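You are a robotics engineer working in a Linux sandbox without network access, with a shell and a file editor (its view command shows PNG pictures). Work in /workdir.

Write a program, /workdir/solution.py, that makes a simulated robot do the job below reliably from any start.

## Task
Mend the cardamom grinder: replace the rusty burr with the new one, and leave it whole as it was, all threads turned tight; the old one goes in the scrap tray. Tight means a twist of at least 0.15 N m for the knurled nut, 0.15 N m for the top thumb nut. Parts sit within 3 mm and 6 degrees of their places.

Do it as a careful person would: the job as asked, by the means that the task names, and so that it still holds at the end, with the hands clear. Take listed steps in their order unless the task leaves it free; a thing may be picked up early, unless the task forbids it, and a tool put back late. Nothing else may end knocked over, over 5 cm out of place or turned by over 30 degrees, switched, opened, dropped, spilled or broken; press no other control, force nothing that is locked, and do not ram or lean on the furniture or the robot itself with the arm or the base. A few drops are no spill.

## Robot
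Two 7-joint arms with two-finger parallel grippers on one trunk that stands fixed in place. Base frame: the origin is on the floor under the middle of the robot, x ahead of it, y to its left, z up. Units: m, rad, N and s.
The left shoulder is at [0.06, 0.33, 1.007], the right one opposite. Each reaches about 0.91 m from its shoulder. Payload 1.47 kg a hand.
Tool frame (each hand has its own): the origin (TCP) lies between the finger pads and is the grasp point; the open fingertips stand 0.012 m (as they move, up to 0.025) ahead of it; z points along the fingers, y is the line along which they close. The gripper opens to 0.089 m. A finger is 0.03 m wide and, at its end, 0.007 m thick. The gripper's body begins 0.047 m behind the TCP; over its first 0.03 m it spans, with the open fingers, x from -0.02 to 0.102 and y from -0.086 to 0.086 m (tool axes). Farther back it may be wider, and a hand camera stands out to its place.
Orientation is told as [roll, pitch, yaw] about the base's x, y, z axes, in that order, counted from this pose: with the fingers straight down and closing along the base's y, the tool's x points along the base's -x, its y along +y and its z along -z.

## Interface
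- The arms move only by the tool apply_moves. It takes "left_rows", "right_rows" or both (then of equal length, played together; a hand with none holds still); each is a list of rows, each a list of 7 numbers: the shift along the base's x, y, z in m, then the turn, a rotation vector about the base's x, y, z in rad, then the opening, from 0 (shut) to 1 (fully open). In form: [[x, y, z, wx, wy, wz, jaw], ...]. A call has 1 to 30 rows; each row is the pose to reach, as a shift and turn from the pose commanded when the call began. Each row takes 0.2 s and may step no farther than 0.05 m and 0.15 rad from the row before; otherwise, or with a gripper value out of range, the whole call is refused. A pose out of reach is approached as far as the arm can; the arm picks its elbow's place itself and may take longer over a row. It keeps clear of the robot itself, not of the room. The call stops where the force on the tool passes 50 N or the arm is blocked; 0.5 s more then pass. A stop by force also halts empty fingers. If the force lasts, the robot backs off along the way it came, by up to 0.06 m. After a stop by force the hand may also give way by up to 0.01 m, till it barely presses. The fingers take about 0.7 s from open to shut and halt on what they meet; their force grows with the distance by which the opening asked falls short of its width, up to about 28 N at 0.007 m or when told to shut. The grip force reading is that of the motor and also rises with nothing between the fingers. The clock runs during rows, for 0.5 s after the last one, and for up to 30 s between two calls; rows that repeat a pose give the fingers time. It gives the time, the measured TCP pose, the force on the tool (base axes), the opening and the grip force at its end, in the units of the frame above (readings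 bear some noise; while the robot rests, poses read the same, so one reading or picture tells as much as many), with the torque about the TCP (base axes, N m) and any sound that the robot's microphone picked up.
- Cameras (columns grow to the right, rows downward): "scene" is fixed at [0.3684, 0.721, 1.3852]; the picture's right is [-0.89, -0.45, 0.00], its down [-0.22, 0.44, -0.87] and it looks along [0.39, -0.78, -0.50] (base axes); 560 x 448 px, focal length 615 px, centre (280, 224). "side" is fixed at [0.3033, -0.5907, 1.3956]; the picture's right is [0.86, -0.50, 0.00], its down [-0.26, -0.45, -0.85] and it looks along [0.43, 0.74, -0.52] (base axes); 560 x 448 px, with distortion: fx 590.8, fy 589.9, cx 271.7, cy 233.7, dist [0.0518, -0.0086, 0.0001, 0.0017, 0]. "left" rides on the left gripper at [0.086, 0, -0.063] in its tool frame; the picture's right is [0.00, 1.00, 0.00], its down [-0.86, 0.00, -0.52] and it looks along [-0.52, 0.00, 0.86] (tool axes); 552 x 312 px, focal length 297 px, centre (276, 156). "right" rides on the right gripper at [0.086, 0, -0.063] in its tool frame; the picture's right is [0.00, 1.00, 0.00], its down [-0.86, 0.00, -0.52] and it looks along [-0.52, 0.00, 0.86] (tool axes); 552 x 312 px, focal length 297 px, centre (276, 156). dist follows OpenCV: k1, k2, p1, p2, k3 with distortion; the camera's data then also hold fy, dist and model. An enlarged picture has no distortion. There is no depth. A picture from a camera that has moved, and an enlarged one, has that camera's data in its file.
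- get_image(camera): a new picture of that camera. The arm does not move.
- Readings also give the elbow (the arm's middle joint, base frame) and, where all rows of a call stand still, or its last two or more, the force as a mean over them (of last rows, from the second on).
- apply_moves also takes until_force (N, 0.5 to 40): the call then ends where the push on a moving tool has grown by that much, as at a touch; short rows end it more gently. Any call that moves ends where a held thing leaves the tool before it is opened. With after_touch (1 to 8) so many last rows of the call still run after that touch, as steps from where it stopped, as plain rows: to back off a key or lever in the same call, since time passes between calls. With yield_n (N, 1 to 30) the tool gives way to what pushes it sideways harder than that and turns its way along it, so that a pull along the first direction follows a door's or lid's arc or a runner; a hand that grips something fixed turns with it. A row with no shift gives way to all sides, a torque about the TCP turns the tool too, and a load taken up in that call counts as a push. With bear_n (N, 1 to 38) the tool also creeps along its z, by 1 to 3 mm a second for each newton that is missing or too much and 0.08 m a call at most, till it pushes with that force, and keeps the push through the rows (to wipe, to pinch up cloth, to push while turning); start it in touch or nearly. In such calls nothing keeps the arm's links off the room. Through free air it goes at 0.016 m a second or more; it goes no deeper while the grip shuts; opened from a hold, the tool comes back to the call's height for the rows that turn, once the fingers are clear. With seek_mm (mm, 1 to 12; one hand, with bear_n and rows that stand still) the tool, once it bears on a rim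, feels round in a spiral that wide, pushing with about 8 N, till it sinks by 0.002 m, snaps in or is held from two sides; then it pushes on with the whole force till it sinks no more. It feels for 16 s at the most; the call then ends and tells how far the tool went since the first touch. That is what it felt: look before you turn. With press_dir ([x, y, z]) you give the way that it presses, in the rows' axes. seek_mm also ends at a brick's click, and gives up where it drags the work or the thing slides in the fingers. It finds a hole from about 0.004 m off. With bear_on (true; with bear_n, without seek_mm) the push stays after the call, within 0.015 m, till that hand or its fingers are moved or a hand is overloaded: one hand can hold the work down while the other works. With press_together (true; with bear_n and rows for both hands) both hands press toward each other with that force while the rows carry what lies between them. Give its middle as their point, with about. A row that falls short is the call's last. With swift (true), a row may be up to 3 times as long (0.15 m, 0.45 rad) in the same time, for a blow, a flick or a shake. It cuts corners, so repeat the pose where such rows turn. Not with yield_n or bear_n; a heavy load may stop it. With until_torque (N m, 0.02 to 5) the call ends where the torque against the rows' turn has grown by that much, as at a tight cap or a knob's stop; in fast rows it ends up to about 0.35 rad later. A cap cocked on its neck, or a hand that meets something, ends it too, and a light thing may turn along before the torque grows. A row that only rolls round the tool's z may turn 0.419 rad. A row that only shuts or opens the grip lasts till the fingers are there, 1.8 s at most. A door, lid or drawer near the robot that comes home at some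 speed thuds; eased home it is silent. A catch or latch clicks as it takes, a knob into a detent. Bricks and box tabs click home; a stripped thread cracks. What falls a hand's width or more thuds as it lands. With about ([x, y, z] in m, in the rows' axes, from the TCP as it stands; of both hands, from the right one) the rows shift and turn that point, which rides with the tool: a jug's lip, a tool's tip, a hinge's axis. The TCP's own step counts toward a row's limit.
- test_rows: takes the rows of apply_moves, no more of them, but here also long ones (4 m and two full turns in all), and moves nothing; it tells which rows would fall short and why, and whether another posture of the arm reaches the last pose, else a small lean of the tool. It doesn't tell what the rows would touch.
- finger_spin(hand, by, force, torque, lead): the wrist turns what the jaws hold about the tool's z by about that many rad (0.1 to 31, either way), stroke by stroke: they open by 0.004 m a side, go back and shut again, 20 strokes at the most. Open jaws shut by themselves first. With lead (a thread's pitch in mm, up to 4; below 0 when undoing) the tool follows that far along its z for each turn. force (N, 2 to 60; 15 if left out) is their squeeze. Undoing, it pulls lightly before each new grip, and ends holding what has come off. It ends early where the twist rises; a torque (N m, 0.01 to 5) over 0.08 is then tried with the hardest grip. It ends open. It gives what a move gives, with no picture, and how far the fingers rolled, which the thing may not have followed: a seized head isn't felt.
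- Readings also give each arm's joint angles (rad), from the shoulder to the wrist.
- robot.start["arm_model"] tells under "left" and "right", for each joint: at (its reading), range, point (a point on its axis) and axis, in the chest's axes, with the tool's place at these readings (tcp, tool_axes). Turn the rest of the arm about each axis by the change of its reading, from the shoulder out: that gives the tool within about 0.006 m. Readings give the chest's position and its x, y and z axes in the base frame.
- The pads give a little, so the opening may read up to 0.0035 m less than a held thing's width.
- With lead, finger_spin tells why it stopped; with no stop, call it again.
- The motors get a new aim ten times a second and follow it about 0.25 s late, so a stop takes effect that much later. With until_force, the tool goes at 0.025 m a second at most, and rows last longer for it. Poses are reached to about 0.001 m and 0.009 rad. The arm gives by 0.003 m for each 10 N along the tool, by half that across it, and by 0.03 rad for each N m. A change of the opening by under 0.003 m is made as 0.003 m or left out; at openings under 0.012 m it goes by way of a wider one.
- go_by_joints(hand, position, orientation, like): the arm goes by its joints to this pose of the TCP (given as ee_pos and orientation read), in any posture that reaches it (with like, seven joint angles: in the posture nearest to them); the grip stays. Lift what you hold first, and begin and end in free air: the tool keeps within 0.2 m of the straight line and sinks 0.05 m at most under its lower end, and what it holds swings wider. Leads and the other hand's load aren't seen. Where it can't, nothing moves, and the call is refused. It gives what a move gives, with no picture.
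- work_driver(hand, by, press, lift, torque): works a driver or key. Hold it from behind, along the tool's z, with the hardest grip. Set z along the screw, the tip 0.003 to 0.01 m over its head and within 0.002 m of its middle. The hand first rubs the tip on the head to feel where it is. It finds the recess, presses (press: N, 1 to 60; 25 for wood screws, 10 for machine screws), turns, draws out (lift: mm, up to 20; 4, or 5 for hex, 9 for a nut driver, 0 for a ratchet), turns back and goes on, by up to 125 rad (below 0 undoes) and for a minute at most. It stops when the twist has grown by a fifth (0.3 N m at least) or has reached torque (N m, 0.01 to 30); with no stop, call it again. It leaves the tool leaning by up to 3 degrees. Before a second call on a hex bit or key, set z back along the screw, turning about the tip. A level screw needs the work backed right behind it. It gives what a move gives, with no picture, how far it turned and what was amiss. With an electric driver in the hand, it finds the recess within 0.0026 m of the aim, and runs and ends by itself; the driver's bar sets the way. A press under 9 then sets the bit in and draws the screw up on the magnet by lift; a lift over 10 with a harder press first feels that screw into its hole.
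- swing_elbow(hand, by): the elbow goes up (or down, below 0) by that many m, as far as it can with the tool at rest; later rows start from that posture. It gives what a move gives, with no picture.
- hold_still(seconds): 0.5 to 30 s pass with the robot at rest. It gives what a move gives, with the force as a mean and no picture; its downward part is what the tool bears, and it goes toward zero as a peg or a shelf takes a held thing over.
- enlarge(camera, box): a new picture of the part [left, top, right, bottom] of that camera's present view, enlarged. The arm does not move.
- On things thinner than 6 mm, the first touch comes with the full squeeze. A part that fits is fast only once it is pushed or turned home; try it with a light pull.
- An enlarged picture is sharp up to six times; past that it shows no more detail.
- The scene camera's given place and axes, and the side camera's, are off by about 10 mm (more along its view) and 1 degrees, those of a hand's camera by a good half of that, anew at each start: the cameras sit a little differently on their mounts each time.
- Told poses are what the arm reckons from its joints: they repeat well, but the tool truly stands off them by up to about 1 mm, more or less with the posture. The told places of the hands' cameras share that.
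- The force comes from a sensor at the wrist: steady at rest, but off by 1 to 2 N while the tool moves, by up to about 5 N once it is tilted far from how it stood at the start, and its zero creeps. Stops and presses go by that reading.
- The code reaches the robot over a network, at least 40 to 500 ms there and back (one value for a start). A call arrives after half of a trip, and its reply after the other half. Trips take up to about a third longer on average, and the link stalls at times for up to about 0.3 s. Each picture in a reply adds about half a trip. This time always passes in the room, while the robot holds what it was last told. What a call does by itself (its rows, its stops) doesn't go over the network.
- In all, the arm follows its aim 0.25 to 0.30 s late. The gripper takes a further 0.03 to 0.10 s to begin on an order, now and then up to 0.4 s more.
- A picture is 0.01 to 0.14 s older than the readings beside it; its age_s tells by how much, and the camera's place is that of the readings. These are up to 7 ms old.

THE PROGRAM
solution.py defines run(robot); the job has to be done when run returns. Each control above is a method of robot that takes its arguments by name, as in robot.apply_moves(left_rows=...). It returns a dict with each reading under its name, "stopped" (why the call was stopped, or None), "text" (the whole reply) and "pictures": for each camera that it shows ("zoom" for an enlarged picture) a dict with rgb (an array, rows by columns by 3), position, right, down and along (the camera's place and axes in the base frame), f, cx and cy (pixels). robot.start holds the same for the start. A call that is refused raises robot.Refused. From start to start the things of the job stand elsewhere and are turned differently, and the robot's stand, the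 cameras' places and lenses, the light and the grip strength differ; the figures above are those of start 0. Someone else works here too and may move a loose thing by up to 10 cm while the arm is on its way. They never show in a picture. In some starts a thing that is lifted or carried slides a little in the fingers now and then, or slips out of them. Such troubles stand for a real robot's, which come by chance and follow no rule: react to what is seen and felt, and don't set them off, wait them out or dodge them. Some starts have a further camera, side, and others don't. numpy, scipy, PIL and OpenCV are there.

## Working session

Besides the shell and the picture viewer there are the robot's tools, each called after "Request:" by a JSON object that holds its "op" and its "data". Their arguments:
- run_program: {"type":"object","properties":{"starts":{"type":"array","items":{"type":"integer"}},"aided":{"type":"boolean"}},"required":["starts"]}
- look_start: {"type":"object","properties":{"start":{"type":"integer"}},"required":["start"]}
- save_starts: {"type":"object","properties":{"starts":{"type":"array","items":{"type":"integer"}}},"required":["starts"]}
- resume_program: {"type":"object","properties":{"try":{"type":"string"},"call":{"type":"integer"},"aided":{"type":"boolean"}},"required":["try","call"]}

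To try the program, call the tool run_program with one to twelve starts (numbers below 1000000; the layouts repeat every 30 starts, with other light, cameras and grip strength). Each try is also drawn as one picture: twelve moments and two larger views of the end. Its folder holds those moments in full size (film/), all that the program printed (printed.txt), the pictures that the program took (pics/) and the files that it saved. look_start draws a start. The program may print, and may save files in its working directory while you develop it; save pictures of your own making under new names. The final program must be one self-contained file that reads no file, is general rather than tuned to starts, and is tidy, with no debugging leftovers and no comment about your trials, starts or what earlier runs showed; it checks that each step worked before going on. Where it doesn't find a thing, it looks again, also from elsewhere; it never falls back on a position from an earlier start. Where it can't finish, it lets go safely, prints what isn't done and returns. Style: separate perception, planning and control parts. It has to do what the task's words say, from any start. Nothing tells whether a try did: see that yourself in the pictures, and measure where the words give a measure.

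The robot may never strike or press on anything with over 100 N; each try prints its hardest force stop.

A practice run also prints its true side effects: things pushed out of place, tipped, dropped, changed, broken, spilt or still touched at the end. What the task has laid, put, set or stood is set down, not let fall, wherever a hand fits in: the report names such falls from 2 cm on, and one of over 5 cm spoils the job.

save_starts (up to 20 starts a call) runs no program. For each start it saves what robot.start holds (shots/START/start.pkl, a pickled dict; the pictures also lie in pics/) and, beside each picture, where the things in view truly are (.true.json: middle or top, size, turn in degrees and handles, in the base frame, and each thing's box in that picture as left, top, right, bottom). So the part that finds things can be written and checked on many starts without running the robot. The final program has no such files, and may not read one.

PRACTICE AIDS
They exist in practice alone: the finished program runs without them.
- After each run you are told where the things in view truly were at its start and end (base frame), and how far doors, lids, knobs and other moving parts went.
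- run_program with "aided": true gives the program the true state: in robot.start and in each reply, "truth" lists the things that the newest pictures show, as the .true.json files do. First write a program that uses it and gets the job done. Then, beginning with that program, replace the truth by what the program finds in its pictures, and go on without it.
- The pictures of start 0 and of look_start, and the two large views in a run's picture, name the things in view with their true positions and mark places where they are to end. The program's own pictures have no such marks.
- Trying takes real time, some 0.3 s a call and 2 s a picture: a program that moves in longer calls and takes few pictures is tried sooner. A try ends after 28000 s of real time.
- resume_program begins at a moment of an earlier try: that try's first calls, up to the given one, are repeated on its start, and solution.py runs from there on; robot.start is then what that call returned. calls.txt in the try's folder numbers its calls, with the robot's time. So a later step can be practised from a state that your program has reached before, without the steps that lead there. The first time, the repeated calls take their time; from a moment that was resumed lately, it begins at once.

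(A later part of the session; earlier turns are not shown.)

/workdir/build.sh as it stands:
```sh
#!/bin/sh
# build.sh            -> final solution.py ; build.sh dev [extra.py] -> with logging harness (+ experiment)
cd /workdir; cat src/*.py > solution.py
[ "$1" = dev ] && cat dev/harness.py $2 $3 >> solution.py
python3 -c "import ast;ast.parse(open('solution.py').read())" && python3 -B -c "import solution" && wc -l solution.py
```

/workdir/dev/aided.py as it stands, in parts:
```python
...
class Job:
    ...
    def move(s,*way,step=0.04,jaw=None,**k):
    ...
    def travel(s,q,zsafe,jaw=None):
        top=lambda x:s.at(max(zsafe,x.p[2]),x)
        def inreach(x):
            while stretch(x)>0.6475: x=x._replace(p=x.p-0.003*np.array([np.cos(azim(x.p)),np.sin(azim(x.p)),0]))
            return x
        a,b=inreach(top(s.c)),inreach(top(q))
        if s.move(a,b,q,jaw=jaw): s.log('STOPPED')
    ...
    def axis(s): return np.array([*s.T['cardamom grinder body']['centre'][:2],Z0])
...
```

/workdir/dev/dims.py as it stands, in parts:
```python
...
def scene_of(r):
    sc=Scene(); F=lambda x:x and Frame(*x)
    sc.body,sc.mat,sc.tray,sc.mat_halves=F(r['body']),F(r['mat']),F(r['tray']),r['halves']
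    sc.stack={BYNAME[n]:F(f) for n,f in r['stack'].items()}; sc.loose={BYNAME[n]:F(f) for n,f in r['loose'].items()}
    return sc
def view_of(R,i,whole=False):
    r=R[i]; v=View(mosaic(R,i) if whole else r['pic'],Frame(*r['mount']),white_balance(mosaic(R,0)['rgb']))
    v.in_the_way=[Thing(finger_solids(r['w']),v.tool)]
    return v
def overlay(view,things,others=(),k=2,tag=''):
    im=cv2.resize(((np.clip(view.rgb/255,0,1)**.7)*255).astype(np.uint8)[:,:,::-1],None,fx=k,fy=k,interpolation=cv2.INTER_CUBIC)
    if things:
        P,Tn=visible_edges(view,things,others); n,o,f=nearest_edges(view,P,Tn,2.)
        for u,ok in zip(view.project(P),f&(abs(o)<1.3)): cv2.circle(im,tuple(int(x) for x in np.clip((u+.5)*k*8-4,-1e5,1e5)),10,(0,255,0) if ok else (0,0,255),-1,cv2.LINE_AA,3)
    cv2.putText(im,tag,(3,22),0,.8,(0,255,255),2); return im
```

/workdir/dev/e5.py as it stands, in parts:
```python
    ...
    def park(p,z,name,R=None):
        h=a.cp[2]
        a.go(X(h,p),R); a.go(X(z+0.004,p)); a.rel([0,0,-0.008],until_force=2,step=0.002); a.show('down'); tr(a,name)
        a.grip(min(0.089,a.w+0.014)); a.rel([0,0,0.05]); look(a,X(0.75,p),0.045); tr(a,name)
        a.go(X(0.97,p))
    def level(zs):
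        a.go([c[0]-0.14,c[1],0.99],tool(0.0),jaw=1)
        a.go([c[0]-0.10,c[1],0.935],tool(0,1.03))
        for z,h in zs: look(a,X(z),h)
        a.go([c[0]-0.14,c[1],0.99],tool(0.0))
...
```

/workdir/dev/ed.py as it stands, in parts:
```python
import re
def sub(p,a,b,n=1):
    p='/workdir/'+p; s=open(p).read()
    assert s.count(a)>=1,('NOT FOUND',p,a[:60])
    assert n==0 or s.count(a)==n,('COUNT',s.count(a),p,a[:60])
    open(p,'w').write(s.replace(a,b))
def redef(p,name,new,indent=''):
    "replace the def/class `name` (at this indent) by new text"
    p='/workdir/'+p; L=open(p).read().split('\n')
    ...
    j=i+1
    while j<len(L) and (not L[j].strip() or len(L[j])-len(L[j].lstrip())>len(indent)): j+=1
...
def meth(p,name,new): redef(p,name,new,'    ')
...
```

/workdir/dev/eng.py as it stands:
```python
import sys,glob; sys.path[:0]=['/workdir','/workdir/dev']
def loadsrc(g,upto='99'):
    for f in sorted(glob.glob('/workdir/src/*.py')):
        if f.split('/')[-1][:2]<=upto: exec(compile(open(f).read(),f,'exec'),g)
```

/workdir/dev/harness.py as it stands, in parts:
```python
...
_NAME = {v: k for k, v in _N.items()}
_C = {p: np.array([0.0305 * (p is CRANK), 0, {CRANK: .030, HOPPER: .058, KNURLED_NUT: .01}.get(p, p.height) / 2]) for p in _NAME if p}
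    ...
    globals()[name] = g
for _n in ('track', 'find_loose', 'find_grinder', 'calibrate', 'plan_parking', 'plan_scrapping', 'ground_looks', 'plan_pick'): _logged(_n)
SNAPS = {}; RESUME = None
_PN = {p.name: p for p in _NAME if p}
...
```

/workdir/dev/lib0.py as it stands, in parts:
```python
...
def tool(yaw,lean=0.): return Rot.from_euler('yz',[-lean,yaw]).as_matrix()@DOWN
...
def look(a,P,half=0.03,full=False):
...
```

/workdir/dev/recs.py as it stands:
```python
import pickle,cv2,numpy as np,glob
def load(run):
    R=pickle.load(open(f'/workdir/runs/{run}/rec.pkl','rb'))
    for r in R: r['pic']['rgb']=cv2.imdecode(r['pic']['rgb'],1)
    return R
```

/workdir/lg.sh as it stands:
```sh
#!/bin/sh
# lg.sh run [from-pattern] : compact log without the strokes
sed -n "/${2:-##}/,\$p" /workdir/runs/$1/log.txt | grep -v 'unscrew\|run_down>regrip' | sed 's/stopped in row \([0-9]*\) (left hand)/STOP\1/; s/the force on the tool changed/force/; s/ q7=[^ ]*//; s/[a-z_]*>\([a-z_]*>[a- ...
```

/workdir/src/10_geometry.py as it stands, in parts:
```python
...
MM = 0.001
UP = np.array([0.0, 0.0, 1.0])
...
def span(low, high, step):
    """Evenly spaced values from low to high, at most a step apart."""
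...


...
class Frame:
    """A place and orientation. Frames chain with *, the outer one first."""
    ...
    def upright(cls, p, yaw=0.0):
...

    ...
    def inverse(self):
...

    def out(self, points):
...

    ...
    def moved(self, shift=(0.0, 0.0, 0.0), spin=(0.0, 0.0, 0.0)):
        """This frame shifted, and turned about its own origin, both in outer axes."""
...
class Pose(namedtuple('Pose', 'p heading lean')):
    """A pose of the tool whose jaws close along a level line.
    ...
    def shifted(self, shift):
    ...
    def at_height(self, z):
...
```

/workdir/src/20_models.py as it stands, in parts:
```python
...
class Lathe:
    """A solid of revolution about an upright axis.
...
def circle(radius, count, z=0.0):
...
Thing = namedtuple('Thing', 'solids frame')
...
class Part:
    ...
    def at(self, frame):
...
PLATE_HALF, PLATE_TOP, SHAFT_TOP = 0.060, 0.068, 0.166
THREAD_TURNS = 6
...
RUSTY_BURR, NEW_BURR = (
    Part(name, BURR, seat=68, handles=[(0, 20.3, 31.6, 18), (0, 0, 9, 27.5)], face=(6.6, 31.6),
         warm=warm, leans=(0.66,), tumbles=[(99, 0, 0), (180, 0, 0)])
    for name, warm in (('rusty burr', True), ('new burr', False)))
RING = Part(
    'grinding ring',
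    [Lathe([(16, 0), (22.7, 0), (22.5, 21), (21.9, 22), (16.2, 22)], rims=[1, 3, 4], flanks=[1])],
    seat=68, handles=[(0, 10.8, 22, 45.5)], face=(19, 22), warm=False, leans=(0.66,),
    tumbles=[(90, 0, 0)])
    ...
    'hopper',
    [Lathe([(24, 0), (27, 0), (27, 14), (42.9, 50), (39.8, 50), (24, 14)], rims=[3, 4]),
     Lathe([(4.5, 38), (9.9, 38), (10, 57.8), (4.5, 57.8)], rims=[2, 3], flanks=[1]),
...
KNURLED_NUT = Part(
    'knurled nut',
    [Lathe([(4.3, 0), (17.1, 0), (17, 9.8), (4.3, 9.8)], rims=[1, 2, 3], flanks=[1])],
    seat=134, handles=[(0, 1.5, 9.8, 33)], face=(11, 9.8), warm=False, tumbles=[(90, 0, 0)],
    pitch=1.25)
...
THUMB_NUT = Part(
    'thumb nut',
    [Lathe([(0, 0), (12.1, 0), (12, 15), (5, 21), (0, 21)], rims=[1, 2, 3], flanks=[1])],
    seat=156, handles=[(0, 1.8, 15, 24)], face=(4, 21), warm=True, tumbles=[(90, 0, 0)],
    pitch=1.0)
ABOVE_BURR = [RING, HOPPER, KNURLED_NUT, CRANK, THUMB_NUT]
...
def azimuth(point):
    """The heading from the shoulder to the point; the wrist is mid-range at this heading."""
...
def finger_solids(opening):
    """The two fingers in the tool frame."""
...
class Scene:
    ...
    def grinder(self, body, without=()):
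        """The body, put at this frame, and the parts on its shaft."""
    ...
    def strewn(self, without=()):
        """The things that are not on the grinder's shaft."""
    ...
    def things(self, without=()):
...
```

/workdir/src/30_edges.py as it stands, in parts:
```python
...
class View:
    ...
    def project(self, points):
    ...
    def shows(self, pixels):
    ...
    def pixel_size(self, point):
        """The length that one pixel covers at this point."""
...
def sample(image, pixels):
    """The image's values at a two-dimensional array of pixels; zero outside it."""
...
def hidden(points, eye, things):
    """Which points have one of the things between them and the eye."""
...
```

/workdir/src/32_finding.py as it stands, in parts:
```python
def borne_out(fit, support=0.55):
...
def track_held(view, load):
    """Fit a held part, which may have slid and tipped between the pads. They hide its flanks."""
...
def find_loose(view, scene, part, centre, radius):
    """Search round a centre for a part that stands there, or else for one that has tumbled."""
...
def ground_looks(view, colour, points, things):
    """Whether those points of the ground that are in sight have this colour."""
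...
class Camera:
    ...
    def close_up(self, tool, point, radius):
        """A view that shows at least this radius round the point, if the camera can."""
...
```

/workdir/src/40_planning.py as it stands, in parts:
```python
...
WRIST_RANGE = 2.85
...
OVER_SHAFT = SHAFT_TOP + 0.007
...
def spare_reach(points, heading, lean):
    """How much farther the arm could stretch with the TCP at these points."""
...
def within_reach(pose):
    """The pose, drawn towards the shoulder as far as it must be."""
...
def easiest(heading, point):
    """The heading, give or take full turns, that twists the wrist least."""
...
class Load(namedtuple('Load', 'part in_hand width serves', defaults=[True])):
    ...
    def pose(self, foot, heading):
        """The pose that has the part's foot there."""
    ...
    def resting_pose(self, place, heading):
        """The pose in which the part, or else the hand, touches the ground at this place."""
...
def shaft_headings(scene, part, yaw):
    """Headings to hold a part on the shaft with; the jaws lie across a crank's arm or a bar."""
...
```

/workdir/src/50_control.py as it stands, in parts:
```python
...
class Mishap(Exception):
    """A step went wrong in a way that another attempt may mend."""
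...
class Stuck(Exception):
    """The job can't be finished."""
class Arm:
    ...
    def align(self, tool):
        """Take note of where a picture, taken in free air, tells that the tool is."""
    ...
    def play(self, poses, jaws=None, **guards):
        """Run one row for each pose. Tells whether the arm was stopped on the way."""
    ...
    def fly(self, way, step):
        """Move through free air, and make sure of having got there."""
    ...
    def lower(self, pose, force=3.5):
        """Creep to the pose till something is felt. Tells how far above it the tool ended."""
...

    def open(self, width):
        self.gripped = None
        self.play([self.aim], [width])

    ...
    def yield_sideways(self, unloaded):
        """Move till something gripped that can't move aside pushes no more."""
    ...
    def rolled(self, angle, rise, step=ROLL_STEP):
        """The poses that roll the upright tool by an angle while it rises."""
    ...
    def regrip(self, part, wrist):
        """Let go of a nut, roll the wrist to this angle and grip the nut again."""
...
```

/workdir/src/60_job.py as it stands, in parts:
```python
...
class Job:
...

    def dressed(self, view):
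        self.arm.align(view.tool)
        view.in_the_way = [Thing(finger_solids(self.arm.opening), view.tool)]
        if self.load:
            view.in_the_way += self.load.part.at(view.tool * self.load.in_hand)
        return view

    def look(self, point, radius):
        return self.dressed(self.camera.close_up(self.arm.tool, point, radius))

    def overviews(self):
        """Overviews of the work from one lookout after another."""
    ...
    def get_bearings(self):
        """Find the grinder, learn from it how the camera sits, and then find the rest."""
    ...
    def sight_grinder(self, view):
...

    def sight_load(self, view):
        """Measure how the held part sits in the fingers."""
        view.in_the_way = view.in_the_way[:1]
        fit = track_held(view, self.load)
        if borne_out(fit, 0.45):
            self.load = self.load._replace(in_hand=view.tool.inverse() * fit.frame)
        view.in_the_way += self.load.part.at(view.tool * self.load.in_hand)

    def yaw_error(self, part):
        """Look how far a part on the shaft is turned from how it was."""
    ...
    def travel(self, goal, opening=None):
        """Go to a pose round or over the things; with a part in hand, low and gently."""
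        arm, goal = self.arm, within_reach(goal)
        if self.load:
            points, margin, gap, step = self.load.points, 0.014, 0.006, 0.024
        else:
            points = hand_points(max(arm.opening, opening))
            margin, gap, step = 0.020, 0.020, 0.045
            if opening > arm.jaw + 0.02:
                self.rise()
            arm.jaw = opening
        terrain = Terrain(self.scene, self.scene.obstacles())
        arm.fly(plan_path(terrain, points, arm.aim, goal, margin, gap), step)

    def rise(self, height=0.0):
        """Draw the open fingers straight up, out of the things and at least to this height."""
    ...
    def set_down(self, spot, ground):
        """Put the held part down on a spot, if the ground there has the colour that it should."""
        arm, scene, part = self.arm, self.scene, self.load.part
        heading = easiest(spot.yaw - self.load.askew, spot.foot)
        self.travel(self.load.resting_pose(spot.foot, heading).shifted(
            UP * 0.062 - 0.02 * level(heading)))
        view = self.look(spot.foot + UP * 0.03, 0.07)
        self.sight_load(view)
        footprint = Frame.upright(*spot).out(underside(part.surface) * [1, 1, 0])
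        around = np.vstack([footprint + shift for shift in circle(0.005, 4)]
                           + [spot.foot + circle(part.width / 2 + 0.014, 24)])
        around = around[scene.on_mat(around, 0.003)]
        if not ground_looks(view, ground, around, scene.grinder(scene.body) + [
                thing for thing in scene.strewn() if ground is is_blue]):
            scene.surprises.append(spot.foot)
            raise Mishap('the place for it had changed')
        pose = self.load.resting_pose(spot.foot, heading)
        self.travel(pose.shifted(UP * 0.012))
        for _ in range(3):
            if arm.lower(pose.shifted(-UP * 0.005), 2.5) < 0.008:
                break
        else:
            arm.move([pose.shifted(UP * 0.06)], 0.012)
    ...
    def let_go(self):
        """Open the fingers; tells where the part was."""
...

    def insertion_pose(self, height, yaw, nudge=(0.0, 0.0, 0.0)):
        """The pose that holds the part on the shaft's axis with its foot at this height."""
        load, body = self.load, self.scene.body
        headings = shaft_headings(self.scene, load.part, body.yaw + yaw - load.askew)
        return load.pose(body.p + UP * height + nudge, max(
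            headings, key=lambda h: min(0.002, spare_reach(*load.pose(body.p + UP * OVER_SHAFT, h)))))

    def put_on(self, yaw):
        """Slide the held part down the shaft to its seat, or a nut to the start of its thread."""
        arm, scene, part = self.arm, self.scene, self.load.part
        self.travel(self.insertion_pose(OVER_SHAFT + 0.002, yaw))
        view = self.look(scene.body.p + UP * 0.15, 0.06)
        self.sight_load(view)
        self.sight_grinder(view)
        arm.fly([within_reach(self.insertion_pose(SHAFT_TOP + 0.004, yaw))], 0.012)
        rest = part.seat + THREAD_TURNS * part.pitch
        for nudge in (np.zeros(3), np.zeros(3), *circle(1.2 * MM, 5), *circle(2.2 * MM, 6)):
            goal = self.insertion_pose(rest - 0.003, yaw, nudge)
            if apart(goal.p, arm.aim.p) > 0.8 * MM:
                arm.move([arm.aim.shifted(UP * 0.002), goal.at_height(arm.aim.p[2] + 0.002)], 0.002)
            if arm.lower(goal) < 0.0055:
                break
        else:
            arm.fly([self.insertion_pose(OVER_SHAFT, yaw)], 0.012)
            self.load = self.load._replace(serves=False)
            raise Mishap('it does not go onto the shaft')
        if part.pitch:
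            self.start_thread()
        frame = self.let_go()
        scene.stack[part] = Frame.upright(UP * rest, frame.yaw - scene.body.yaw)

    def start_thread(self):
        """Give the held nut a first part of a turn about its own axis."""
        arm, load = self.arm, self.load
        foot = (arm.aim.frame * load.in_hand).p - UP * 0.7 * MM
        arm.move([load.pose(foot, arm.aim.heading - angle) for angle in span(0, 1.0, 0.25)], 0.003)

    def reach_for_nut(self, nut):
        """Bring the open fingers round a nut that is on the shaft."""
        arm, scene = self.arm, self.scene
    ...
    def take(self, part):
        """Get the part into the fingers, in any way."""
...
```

View /tmp/o.png

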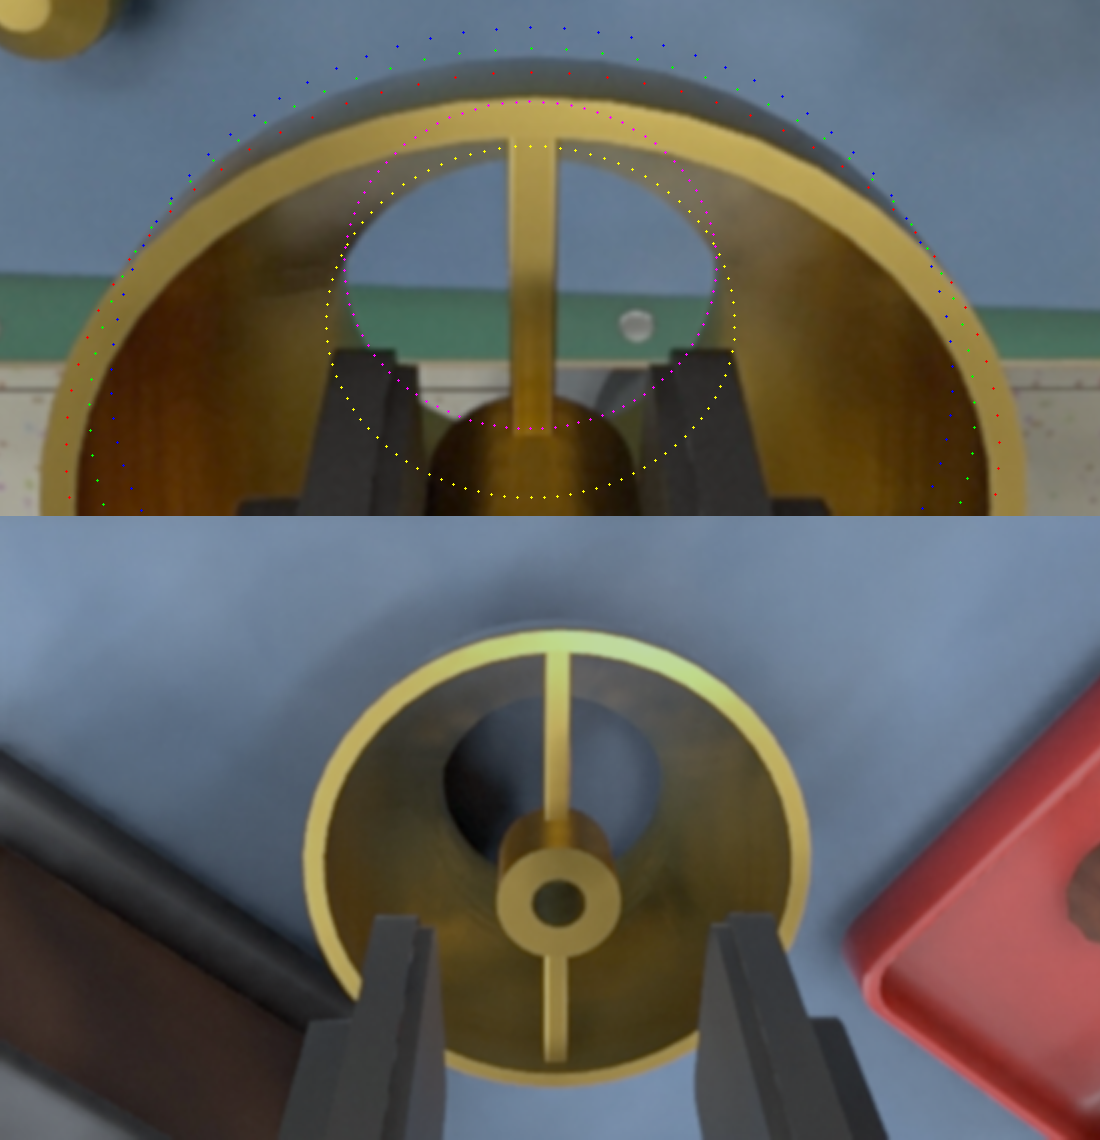

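```bash
cd /workdir; cat > /tmp/e4.py <<'EOF'
import sys; sys.path.insert(0,'dev')
from ed import *
sub(M,"[Lathe([(24, 0), (27, 0), (27, 14), (42.9, 50), (39.8, 50), (24, 14)], rims=[3, 4]),",
"[Lathe([(24, 0), (27, 0), (27, 12), (42.9, 39), (42.9, 50), (39.8, 50), (39.8, 41), (24, 14)],\n           rims=[4, 5]),")
redef(F,'ground_looks','''
def ground_flaws(view, colour, points, things):
    """How many of those points of the ground that are in plain sight haven't this colour."""
    pixels = view.project(points)
    near = [hidden(points + shift, view.camera.p, [*things, *view.in_the_way])
            for shift in circle(0.006, 6)]
    seen = view.shows(pixels) & ~np.any(near, 0)
    return np.count_nonzero(~colour(sample(view.rgb, pixels[None])[0][seen]))
''')
sub(J,"""        if not ground_looks(view, ground, around, scene.grinder(scene.body) + [
                thing for thing in scene.strewn() if ground is is_blue]):
""","""        known = scene.things() if ground is is_blue else scene.grinder(scene.body)
        if ground_flaws(view, ground, around, known) > 3 + 4 * len(scene.surprises) ** 2:
""")
sub('dev/harness.py',"'ground_looks'","'ground_flaws'")
meth(C,'unscrew','''
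    def tug(self):
        """Pull lightly on the held nut. Tells whether its thread holds it; if not, it is lifted."""
        low, height = self.aim, self.tool.p[2]
        stopped = self.move([low.shifted(UP * 0.005)], 0.001, until_force=5)
        held = stopped or self.tool.p[2] < height + 0.002
        if held:
            self.move([low], 0.002)
        return held

    def unscrew(self, nut, turns):
        """Turn a nut off its thread; it is on by about so many turns. Ends holding it."""
        unloaded, done = self.force, 0.0
        while done < 2 * np.pi * (THREAD_TURNS + 4):
            self.regrip(nut, -WRIST_RANGE)
            self.yield_sideways(unloaded)
            angle = WRIST_RANGE - self.wrist
            self.play(self.rolled(angle, nut.pitch * angle / (2 * np.pi)))
            done += angle
            if done > 2 * np.pi * turns + 1 and not self.tug():
                return
        raise Stuck(f'the {nut.name} does not come off')
''')
sub(C,'''    def open(self, width):''','''    def seek(self):
        """Feel round, pressing down lightly, till the held part finds its way on."""
        self.play([self.aim] * 2, bear_n=8, seek_mm=3, press_dir=[0, 0, -1])
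        self.aim = self.aim._replace(p=self.tool.p)

    def open(self, width):''')
meth(J,'sight_load','''
    def sight_load(self, view):
        """Measure how the held part sits in the fingers."""
        view.in_the_way = [Thing(finger_solids(self.arm.opening), view.tool)]
        fit = track_held(view, self.load)
        if borne_out(fit, 0.45):
            self.load = self.load._replace(in_hand=view.tool.inverse() * fit.frame)
        view.in_the_way += self.load.part.at(view.tool * self.load.in_hand)
''')
meth(J,'dressed','''
    def dressed(self, view):
        """The view, made to know what of it the fingers and their load hide."""
        self.arm.align(view.tool)
        view.in_the_way = [Thing(finger_solids(self.arm.opening), view.tool)]
        if self.load:
            self.sight_load(view)
        return view
''')
sub(J,"""        view = self.look(spot.foot + UP * 0.03, 0.07)
        self.sight_load(view)
""","""        view = self.look(spot.foot + UP * 0.03, 0.07)
""")
meth(J,'insertion_pose','''
    def insertion_pose(self, height, yaw):
        """The pose that holds the part on the shaft's axis with its foot at this height."""
        load, body = self.load, self.scene.body
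        heading = max(shaft_headings(self.scene, load.part, body.yaw + yaw - load.askew),
                      key=lambda h: min(0.002, spare_reach(*load.pose(body.p + UP * OVER_SHAFT, h))))
        return load.pose(body.p + UP * height, heading)

    def slide_down(self, height, yaw):
        """Lower the held part from over the shaft to this height. Tells whether it got there."""
        arm = self.arm
        goal = self.insertion_pose(height - 0.003, yaw)
        for attempt in range(5):
            if arm.lower(goal) < 0.0047:
                return True
            foot = (arm.tool * self.load.in_hand).p
            self.sight_load(self.camera.close_up(arm.tool, foot + self.load.part.middle, 0.05))
            goal = goal.at_height(self.insertion_pose(height - 0.003, yaw).p[2])
            if attempt and arm.tool.p[2] - goal.p[2] > 0.0047:
                arm.seek()
                goal = arm.aim.at_height(goal.p[2])
        return False
''')
meth(J,'put_on','''
    def put_on(self, yaw):
        """Slide the held part down the shaft to its seat, or start a nut on its thread."""
        arm, scene, part = self.arm, self.scene, self.load.part
        rest = part.seat + THREAD_TURNS * part.pitch
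        self.travel(self.insertion_pose(OVER_SHAFT + 0.008, yaw))
        for _ in range(2):
            self.sight_grinder(self.look(scene.body.p + UP * 0.15, 0.06))
            arm.fly([within_reach(self.insertion_pose(SHAFT_TOP + 0.004, yaw))], 0.012)
            if self.slide_down(rest, yaw) and (not part.pitch or self.start_thread()):
                frame = self.let_go()
                scene.stack[part] = Frame.upright(UP * rest, frame.yaw - scene.body.yaw)
                return
            height = self.insertion_pose(OVER_SHAFT + 0.002, yaw).p[2]
            arm.fly([arm.aim.at_height(height)], 0.012)
        self.load = self.load._replace(serves=False)
        raise Mishap('it does not go onto the shaft')
''')
meth(J,'start_thread','''
    def start_thread(self):
        """Give the held nut a part of a turn about its own axis. Tells whether it has taken."""
        arm, load = self.arm, self.load
        foot = (arm.aim.frame * load.in_hand).p - UP * 0.7 * MM
        arm.move([load.pose(foot, arm.aim.heading - angle) for angle in span(0, 1.2, 0.25)], 0.003)
        return arm.tug()
''')
sub(J,"points, margin, gap, step = self.load.points, 0.014, 0.006, 0.024","points, margin, gap, step = self.load.points, 0.014, 0.012, 0.024")
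EOF
python3 /tmp/e4.py; ./lg.sh 023_start23 '^349 ' 120 | grep 'find_loose\|overviews>travel\|sight'; cd dev; cat > t_one.py <<'EOF'
from dims import *
ims=[]
for run in ('023_start23','023_start5'):
    R=load(run); idx=[i for i,r in enumerate(R) if r['tag'].endswith('overviews')][::4][-5:]; row=[]
    for i in idx:
        v=view_of(R,i,True); t=R[i+3]['T']['top thumb nut']; c=v.project(np.array(t['centre'])).astype(int); print(run,i,t['centre'],t['tilt'],c,v.size,v.pixel_size(np.array(t['centre']))*1e3)
        im=cv2.copyMakeBorder(overlay(v,[],k=1),200,200,200,200,0)[max(0,c[1]+200-45):c[1]+245,max(0,c[0]+200-45):c[0]+245]
        row.append(cv2.resize(im,(240,240),interpolation=cv2.INTER_CUBIC) if im.size else np.zeros((240,240,3),np.uint8))
    ims.append(np.hstack(row))
cv2.imwrite('/tmp/o.png',np.vstack(ims))
EOF
python3 t_one.py
```

```text
352 t=684.8 sight_on_shaft>travel r22 p=[.6224 .1235 .9448] F=[.3 .6 .3] Mz=.01 w=.0369 
353 pic58 recover>sight_on_shaft
354 t=687.3 overviews>travel r7 p=[.5504 .0997 1.2386] F=[.4 .9 .1] Mz=-.06 w=.0889 
 find_loose sup=.97 n=30
359 t=691.2 overviews>travel r7 p=[.6803 .1995 1.0581] F=[-.2 .9 1.0] Mz=-.06 w=.0889 cpu=.8
 find_loose sup=.90 n=30
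364 t=699.1 overviews>travel r5 p=[.6593 -.0218 1.0601] F=[.2 1.0 .3] Mz=-.06 w=.0889 cpu=5.2
 find_loose sup=.67 n=12
369 t=706.2 overviews>travel r9 p=[.52 .32 1.0895] F=[-.1 .9 .6] Mz=-.05 w=.0889 cpu=3.6
 find_loose sup=.68 n=19
374 t=714.6 overviews>travel r10 p=[.5211 -.1005 1.0911] F=[.5 .7 .7] Mz=-.05 w=.0889 cpu=4.8
 find_loose sup=.49 n=74
023_start23 59 [0.664, 0.22, 0.749] 88 [388 318] [1104  624] 0.7377462956069892
023_start23 63 [0.664, 0.22, 0.749] 88 [514 525] [1104  624] 0.5064628693801978
023_start23 67 [0.664, 0.22, 0.749] 88 [ 78 486] [1104  624] 0.5094639643341435
023_start23 71 [0.664, 0.22, 0.749] 88 [735 223] [1104  624] 0.5459638214497539
023_start23 75 [0.664, 0.22, 0.749] 88 [-34 225] [1104  624] 0.5459585279870287
023_start5 64 [0.76, 0.298, 0.735] 180 [194 193] [1104  624] 0.7663776581794723
023_start5 68 [0.76, 0.298, 0.735] 180 [230 344] [1104  624] 0.5417193877845541
023_start5 72 [0.76, 0.298, 0.735] 180 [-178  309] [1104  624] 0.5416536931589153
023_start5 76 [0.76, 0.298, 0.735] 180 [458  74] [1104  624] 0.5812178662790617
023_start5 80 [0.76, 0.298, 0.735] 180 [-264   75] [1104  624] 0.5810540914276708
```

View /tmp/o.png

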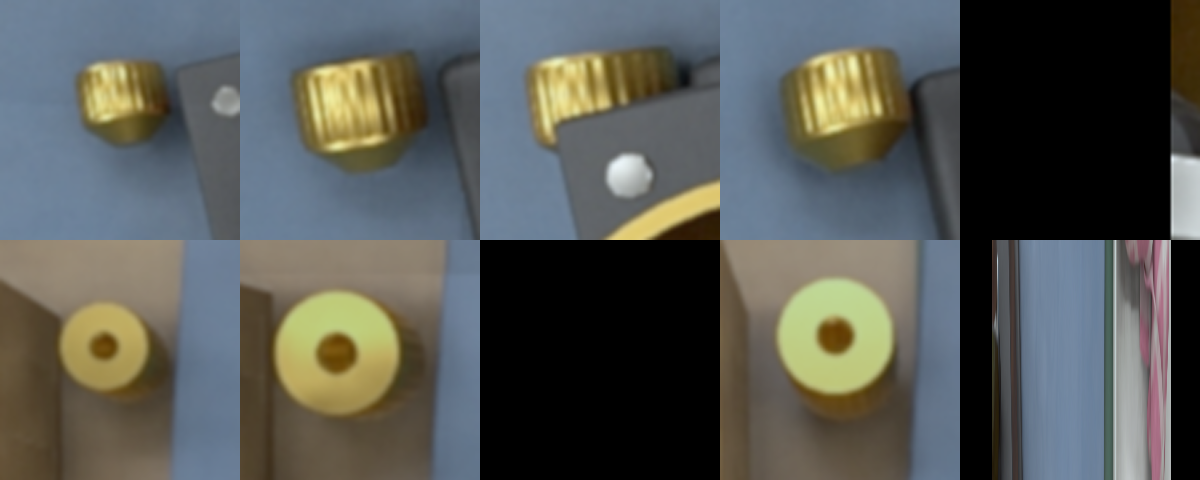

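```bash
cd /workdir/dev; cat > t_one.py <<'EOF'
from dims import *
import time
R=load('023_start23'); ims=[]
for i in (59,63,71):
    v=view_of(R,i,True); sc=scene_of(R[i]); t0=time.time(); f=find_loose(v,sc,THUMB_NUT,sc.mat.p,.42); print(f.frame.out(THUMB_NUT.middle)*1e3,np.degrees(f.frame.tilt),f.support,f.count,time.time()-t0)
    c=v.project(np.array([.664,.22,.749])).astype(int)
    ims.append(overlay(v,THUMB_NUT.at(f.frame),sc.things(),k=4)[4*c[1]-180:4*c[1]+180,4*c[0]-180:4*c[0]+180])
cv2.imwrite('/tmp/o.png',np.hstack(ims))
EOF
python3 t_one.py
```

```text
[626.    46.89 744.37] 0.0022274740087749267 0.8571428571428571 21 0.697396993637085
[745.05 470.03 736.97] 89.35645833688523 0.6 80 5.64785623550415
[596.78 109.57 816.88] 90.08644457450002 0.7142857142857143 14 4.962247371673584
```

View /tmp/o.png

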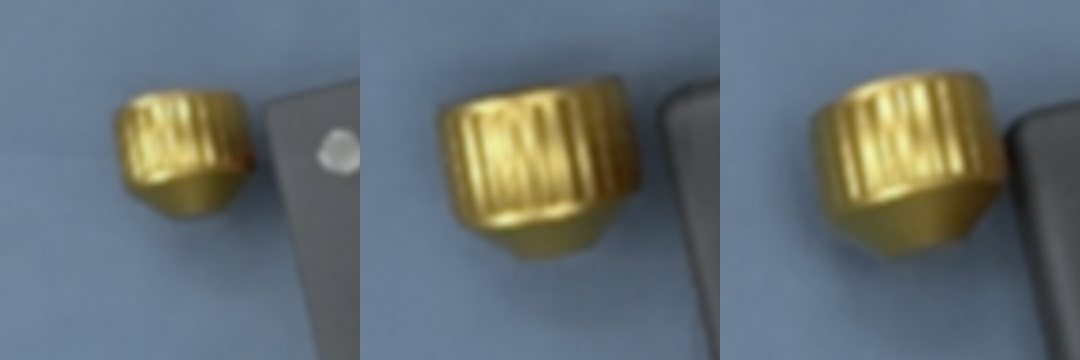

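```bash
cd /workdir; cat > dev/x_inj.py <<'EOF'

_inj = {}
def _key(j): return _inj.setdefault('key', tuple(float(x) for x in np.round(j.arm.robot.T[_NAME[None]]['centre'][:2], 2)))
_OFF = {(0.73, 0.14): {'hopper': .25, 'crank': .2}, (0.71, 0.1): {'hopper': -.2, 'crank': -.25}}
_put_on = Job.put_on
def _put_on2(j, yaw):
    p = j.load.part; off = _OFF.get(_key(j), {}).get(p.name, 0.0); print('INJ', p.name, off)
    _inj['shift'] = p not in _inj; _inj[p] = 1
    return _put_on(j, yaw + off)
Job.put_on = _put_on2
_sg = Job.sight_grinder
def _sg2(j, view):
    _sg(j, view)
    if _inj.pop('shift', 0):
        d = {RING: 3.0, KNURLED_NUT: 2.0}.get(j.load.part, 1.8) * MM * level(len(_inj) * 2.1); print('INJ shift', d * 1e3); j.scene.body = j.scene.body.moved(d)
Job.sight_grinder = _sg2
_work = Job.work
def _drop(j, spot, ground):
    a, sc, part = j.arm, j.scene, j.load.part
    heading = easiest(spot.yaw - j.load.askew, spot.foot)
    pose = j.load.resting_pose(spot.foot, heading); j.travel(pose.shifted(UP * .075))
    foot = (a.aim.frame * j.load.in_hand).out(part.middle)
    tipped = Pose(np.zeros(3), heading, 1.0 if pose.lean < .4 else -.3); tipped = tipped.shifted(foot - (tipped.frame * j.load.in_hand).out(part.middle) - UP * .025)
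    j.travel(tipped); j.let_go(); j.rise(a.aim.p[2] + .05); j.look(spot.foot, .12)
    c = np.array(a.robot.T[_NAME[part]]['centre']); sc.loose[part] = Frame.upright((*(c - _C[part])[:2], sc.mat.p[2]))
def _work2(j):
    if _key(j) in _OFF: return _work(j)
    j.get_bearings(); sc = j.scene
    for v in j.overviews(): pass
    Job.set_down = _drop
    for part in (*reversed(ABOVE_BURR), RUSTY_BURR, NEW_BURR):
        try: j.take(part); j.park()
        except (Mishap, Stuck) as e: print('Trouble', part.name, e); j.load = None; j.rise()
    for v in j.overviews(): pass
    for part in _PN.values():
        c = np.array(j.arm.robot.T[_NAME[part]]['centre']); print('The', part.name, c, j.arm.robot.T[_NAME[part]]['tilt'])
        if c[2] < .7: continue
        for h, lean in ((0.0, 0.0), (0.9, .55)):
            try: j.travel(Pose(c + UP * .10, azimuth(c) + h, lean), .05); j.look(c, .06)
            except Mishap as e: print('x', e)
Job.work = _work2
EOF
./build.sh dev dev/x_inj.py
```

```text
2112 solution.py
```

Request:
{"op": "run_program", "data": {"starts": [0,5,31,42,33], "aided": true}}

```text
start 0: the program ran to its end; ended at 805 s after 402 calls; force stops 0; side effects: none; picture: runs/025_start0/film.png
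truly, at the start (base frame, m): cardamom grinder body middle [0.728, 0.136, 0.82], turned -128.0 degrees; new burr middle [0.618, -0.098, 0.752], turned 57.0 degrees; grinding ring middle [0.728, 0.136, 0.816], turned -128.0 degrees; grinder hopper middle [0.728, 0.136, 0.842], turned -128.0 degrees; grinder crank middle [0.7, 0.125, 0.896], turned -158.0 degrees; knurled nut middle [0.728, 0.136, 0.876], turned -128.0 degrees; top thumb nut middle [0.728, 0.136, 0.903], turned -128.0 degrees; rusty burr middle [0.728, 0.136, 0.82], turned -128.0 degrees; scrap top [0.726, -0.079, 0.741], turned -114.0 degrees
truly, at the end (base frame, m): cardamom grinder body middle [0.709, 0.139, 0.82], turned -139.0 degrees; new burr middle [0.709, 0.14, 0.82], turned 32.0 degrees; grinding ring middle [0.708, 0.139, 0.816], turned -132.0 degrees; grinder hopper middle [0.708, 0.14, 0.842], turned 41.0 degrees; grinder crank middle [0.68, 0.129, 0.896], turned -161.0 degrees; knurled nut middle [0.709, 0.139, 0.876], turned -14.0 degrees; top thumb nut middle [0.709, 0.139, 0.903], turned 48.0 degrees; rusty burr middle [0.725, -0.078, 0.756], turned -147.0 degrees; scrap top [0.725, -0.079, 0.741], turned -114.0 degrees; dry tag middle [0.61, -0.418, 0.767], turned 0.0 degrees; clean tag middle [0.61, -0.458, 0.767], turned 0.0 degrees; tag block middle [0.61, -0.438, 0.735], turned -90.0 degrees
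The knurled nut is tight: 0.62 N m.
The knurled nut is tight: 0.55 N m.
The thumb nut is tight: 0.29 N m.
The grinder is mended.
t =804.8

start 5: the program ran to its end; ended at 1066 s after 540 calls; force stops 0; side effects: none; picture: runs/025_start5/film.png
truly, at the start (base frame, m): cardamom grinder body middle [0.714, 0.099, 0.82], turned -75.0 degrees; new burr middle [0.579, -0.017, 0.752], turned 69.0 degrees; grinding ring middle [0.714, 0.099, 0.816], turned -75.0 degrees; grinder hopper middle [0.714, 0.099, 0.842], turned -75.0 degrees; grinder crank middle [0.706, 0.069, 0.896], turned -105.0 degrees; knurled nut middle [0.714, 0.099, 0.876], turned -75.0 degrees; top thumb nut middle [0.714, 0.099, 0.903], turned -75.0 degrees; rusty burr middle [0.714, 0.099, 0.82], turned -75.0 degrees; scrap top [0.605, -0.137, 0.741], turned -164.0 degrees; small tea glass middle [0.56, 0.355, 0.764], turned -90.0 degrees; small tea glass middle [0.56, 0.44, 0.764], turned -90.0 degrees; small tea glass middle [0.65, 0.355, 0.764], turned -90.0 degrees
truly, at the end (base frame, m): cardamom grinder body middle [0.714, 0.1, 0.82], turned -77.0 degrees; new burr middle [0.714, 0.1, 0.82], turned 67.0 degrees; grinding ring middle [0.714, 0.1, 0.816], turned -73.0 degrees; grinder hopper middle [0.714, 0.1, 0.842], turned -78.0 degrees; grinder crank middle [0.702, 0.072, 0.896], turned -116.0 degrees; knurled nut middle [0.714, 0.1, 0.876], turned 116.0 degrees; top thumb nut middle [0.714, 0.1, 0.903], turned 110.0 degrees; rusty burr middle [0.604, -0.136, 0.756], turned -103.0 degrees; scrap top [0.605, -0.137, 0.741], turned -164.0 degrees; dry tag middle [0.56, -0.468, 0.767], turned 0.0 degrees; clean tag middle [0.56, -0.508, 0.767],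 turned 0.0 degrees; tag block middle [0.56, -0.488, 0.735], turned -90.0 degrees
The knurled nut is tight: 0.50 N m.
The knurled nut is tight: 0.60 N m.
The thumb nut is tight: 0.22 N m.
The thumb nut is tight: 0.29 N m.
The thumb nut is tight: 0.26 N m.
The thumb nut is tight: 0.23 N m.
The thumb nut is tight: 0.22 N m.
The grinder is mended.
t =1065.4

start 31: the program ran to its end; ended at 394 s after 189 calls; force stops 0; side effects: cm nut on the floor; picture: runs/025_start31/film.png
truly, at the start (base frame, m): cardamom grinder body middle [0.663, 0.095, 0.82], turned -60.0 degrees; new burr middle [0.791, 0.07, 0.752], turned 70.0 degrees; grinding ring middle [0.663, 0.095, 0.816], turned -60.0 degrees; grinder hopper middle [0.663, 0.095, 0.842], turned -60.0 degrees; grinder crank middle [0.663, 0.065, 0.896], turned -90.0 degrees; knurled nut middle [0.663, 0.095, 0.876], turned -60.0 degrees; top thumb nut middle [0.663, 0.095, 0.903], turned -60.0 degrees; rusty burr middle [0.663, 0.095, 0.82], turned -60.0 degrees; scrap top [0.711, -0.111, 0.741], turned -100.0 degrees
truly, at the end (base frame, m): cardamom grinder body middle [0.664, 0.095, 0.82], turned -60.0 degrees; new burr middle [0.687, 0.001, 0.752], turned 62.0 degrees; grinding ring middle [0.573, -0.007, 0.748], turned -18.0 degrees; grinder hopper middle [0.803, 0.217, 0.766], turned -5.0 degrees; grinder crank middle [0.663, 0.214, 0.747], turned 31.0 degrees; knurled nut middle [0.624, 0.245, 0.742], turned -120.0 degrees; top thumb nut middle [0.199, 0.52, 0.012], turned 136.0 degrees; rusty burr middle [0.572, -0.007, 0.752], turned -45.0 degrees; scrap top [0.711, -0.111, 0.741], turned -100.0 degrees; dry tag middle [0.61, -0.418, 0.767], turned 0.0 degrees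; clean tag middle [0.61, -0.458, 0.767], turned 0.0 degrees
The thumb nut [0.199 0.52  0.012] 86
The crank [0.663 0.214 0.747] 90
The knurled nut [0.624 0.245 0.742] 0
The hopper [0.803 0.217 0.766] 0
The grinding ring [ 0.573 -0.007  0.748] 0
The rusty burr [ 0.572 -0.007  0.752] 0
The new burr [0.687 0.001 0.752] 0
Not done: remove the thumb nut, remove the crank, remove the knurled nut, remove the hopper, remove the grindit =394.1

start 42: the program ran to its end; ended at 379 s after 203 calls; force stops 1, the hardest at 83 N; side effects: cm burr on the floor; picture: runs/025_start42/film.png
truly, at the start (base frame, m): cardamom grinder body middle [0.692, 0.173, 0.82], turned -62.0 degrees; new burr middle [0.746, 0.028, 0.752], turned 100.0 degrees; grinding ring middle [0.692, 0.173, 0.816], turned -62.0 degrees; grinder hopper middle [0.692, 0.173, 0.842], turned -62.0 degrees; grinder crank middle [0.691, 0.143, 0.896], turned -92.0 degrees; knurled nut middle [0.692, 0.173, 0.876], turned -62.0 degrees; top thumb nut middle [0.692, 0.173, 0.903], turned -62.0 degrees; rusty burr middle [0.692, 0.173, 0.82], turned -62.0 degrees; scrap top [0.707, -0.074, 0.741], turned 23.0 degrees; scrap tray middle [0.707, -0.074, 0.748], turned 23.0 degrees; small tea glass middle [0.61, 0.455, 0.764], turned -90.0 degrees
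truly, at the end (base frame, m): cardamom grinder body middle [0.692, 0.174, 0.82], turned -62.0 degrees; new burr middle [0.368, 1.61, 0.011], turned -124.0 degrees; grinding ring middle [0.692, 0.174, 0.816], turned -62.0 degrees; grinder hopper middle [0.692, 0.174, 0.842], turned -60.0 degrees; grinder crank middle [0.667, 0.301, 0.752], turned 2.0 degrees; knurled nut middle [0.729, 0.025, 0.753], turned 130.0 degrees; top thumb nut middle [0.555, -0.021, 0.737], turned 127.0 degrees; rusty burr middle [0.692, 0.174, 0.82], turned -62.0 degrees; scrap top [0.707, -0.074, 0.741], turned 23.0 degrees; clean tag middle [0.61, -0.408, 0.767], turned 0.0 degrees; dry tag middle [0.61, -0.368, 0.767], turned 0.0 degrees; tag block middle [0.61, -0.388, 0.735], turned -90.0 degrees
The thumb nut [ 0.555 -0.021  0.737] 87
The crank [0.667 0.301 0.752] 0
The knurled nut [0.729 0.025 0.753] 90
The hopper [0.692 0.174 0.842] 0
The grinding ring [0.692 0.174 0.816] 0
The rusty burr [0.692 0.174 0.82 ] 0
The new burr [0.368 1.61  0.011] 100
Not done: remove the thumb nut, remove the crank, remove the knurled nut, remove the hopper, remove the grindit =378.6

start 33: the program ran to its end; ended at 294 s after 125 calls; force stops 0; side effects: none; picture: runs/025_start33/film.png
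truly, at the start (base frame, m): cardamom grinder body middle [0.689, 0.197, 0.82], turned -70.0 degrees; new burr middle [0.557, 0.048, 0.752], turned 41.0 degrees; grinding ring middle [0.689, 0.197, 0.816], turned -70.0 degrees; grinder hopper middle [0.689, 0.197, 0.842], turned -70.0 degrees; grinder crank middle [0.684, 0.167, 0.896], turned -100.0 degrees; knurled nut middle [0.689, 0.197, 0.876], turned -70.0 degrees; top thumb nut middle [0.689, 0.197, 0.903], turned -70.0 degrees; rusty burr middle [0.689, 0.197, 0.82], turned -70.0 degrees; scrap top [0.691, 0.031, 0.741], turned -94.0 degrees
truly, at the end (base frame, m): cardamom grinder body middle [0.686, 0.199, 0.82], turned -52.0 degrees; new burr middle [0.557, 0.048, 0.752], turned 41.0 degrees; grinding ring middle [0.685, 0.199, 0.816], turned -51.0 degrees; grinder hopper middle [0.686, 0.199, 0.842], turned -56.0 degrees; grinder crank middle [0.695, 0.356, 0.747], turned 11.0 degrees; knurled nut middle [0.602, -0.041, 0.742], turned 177.0 degrees; top thumb nut middle [0.558, 0.126, 0.749], turned 51.0 degrees; rusty burr middle [0.686, 0.199, 0.82], turned -56.0 degrees; scrap top [0.691, 0.031, 0.741], turned -94.0 degrees; clean tag middle [0.56, -0.408, 0.767], turned 0.0 degrees; dry tag middle [0.56, -0.368, 0.767], turned 0.0 degrees; tag block middle [0.56, -0.388, 0.735], turned -90.0 degrees
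Trouble hopper it left the fingers
Trouble grinding ring the hand met something on its way
Trouble rusty burr the jaws did not close on it
Stopped: the hand met something on its way.
Not done: remove the thumb nut, remove the crank, remove the knurled nut, remove the hopper, remove the grindit =293.8
```

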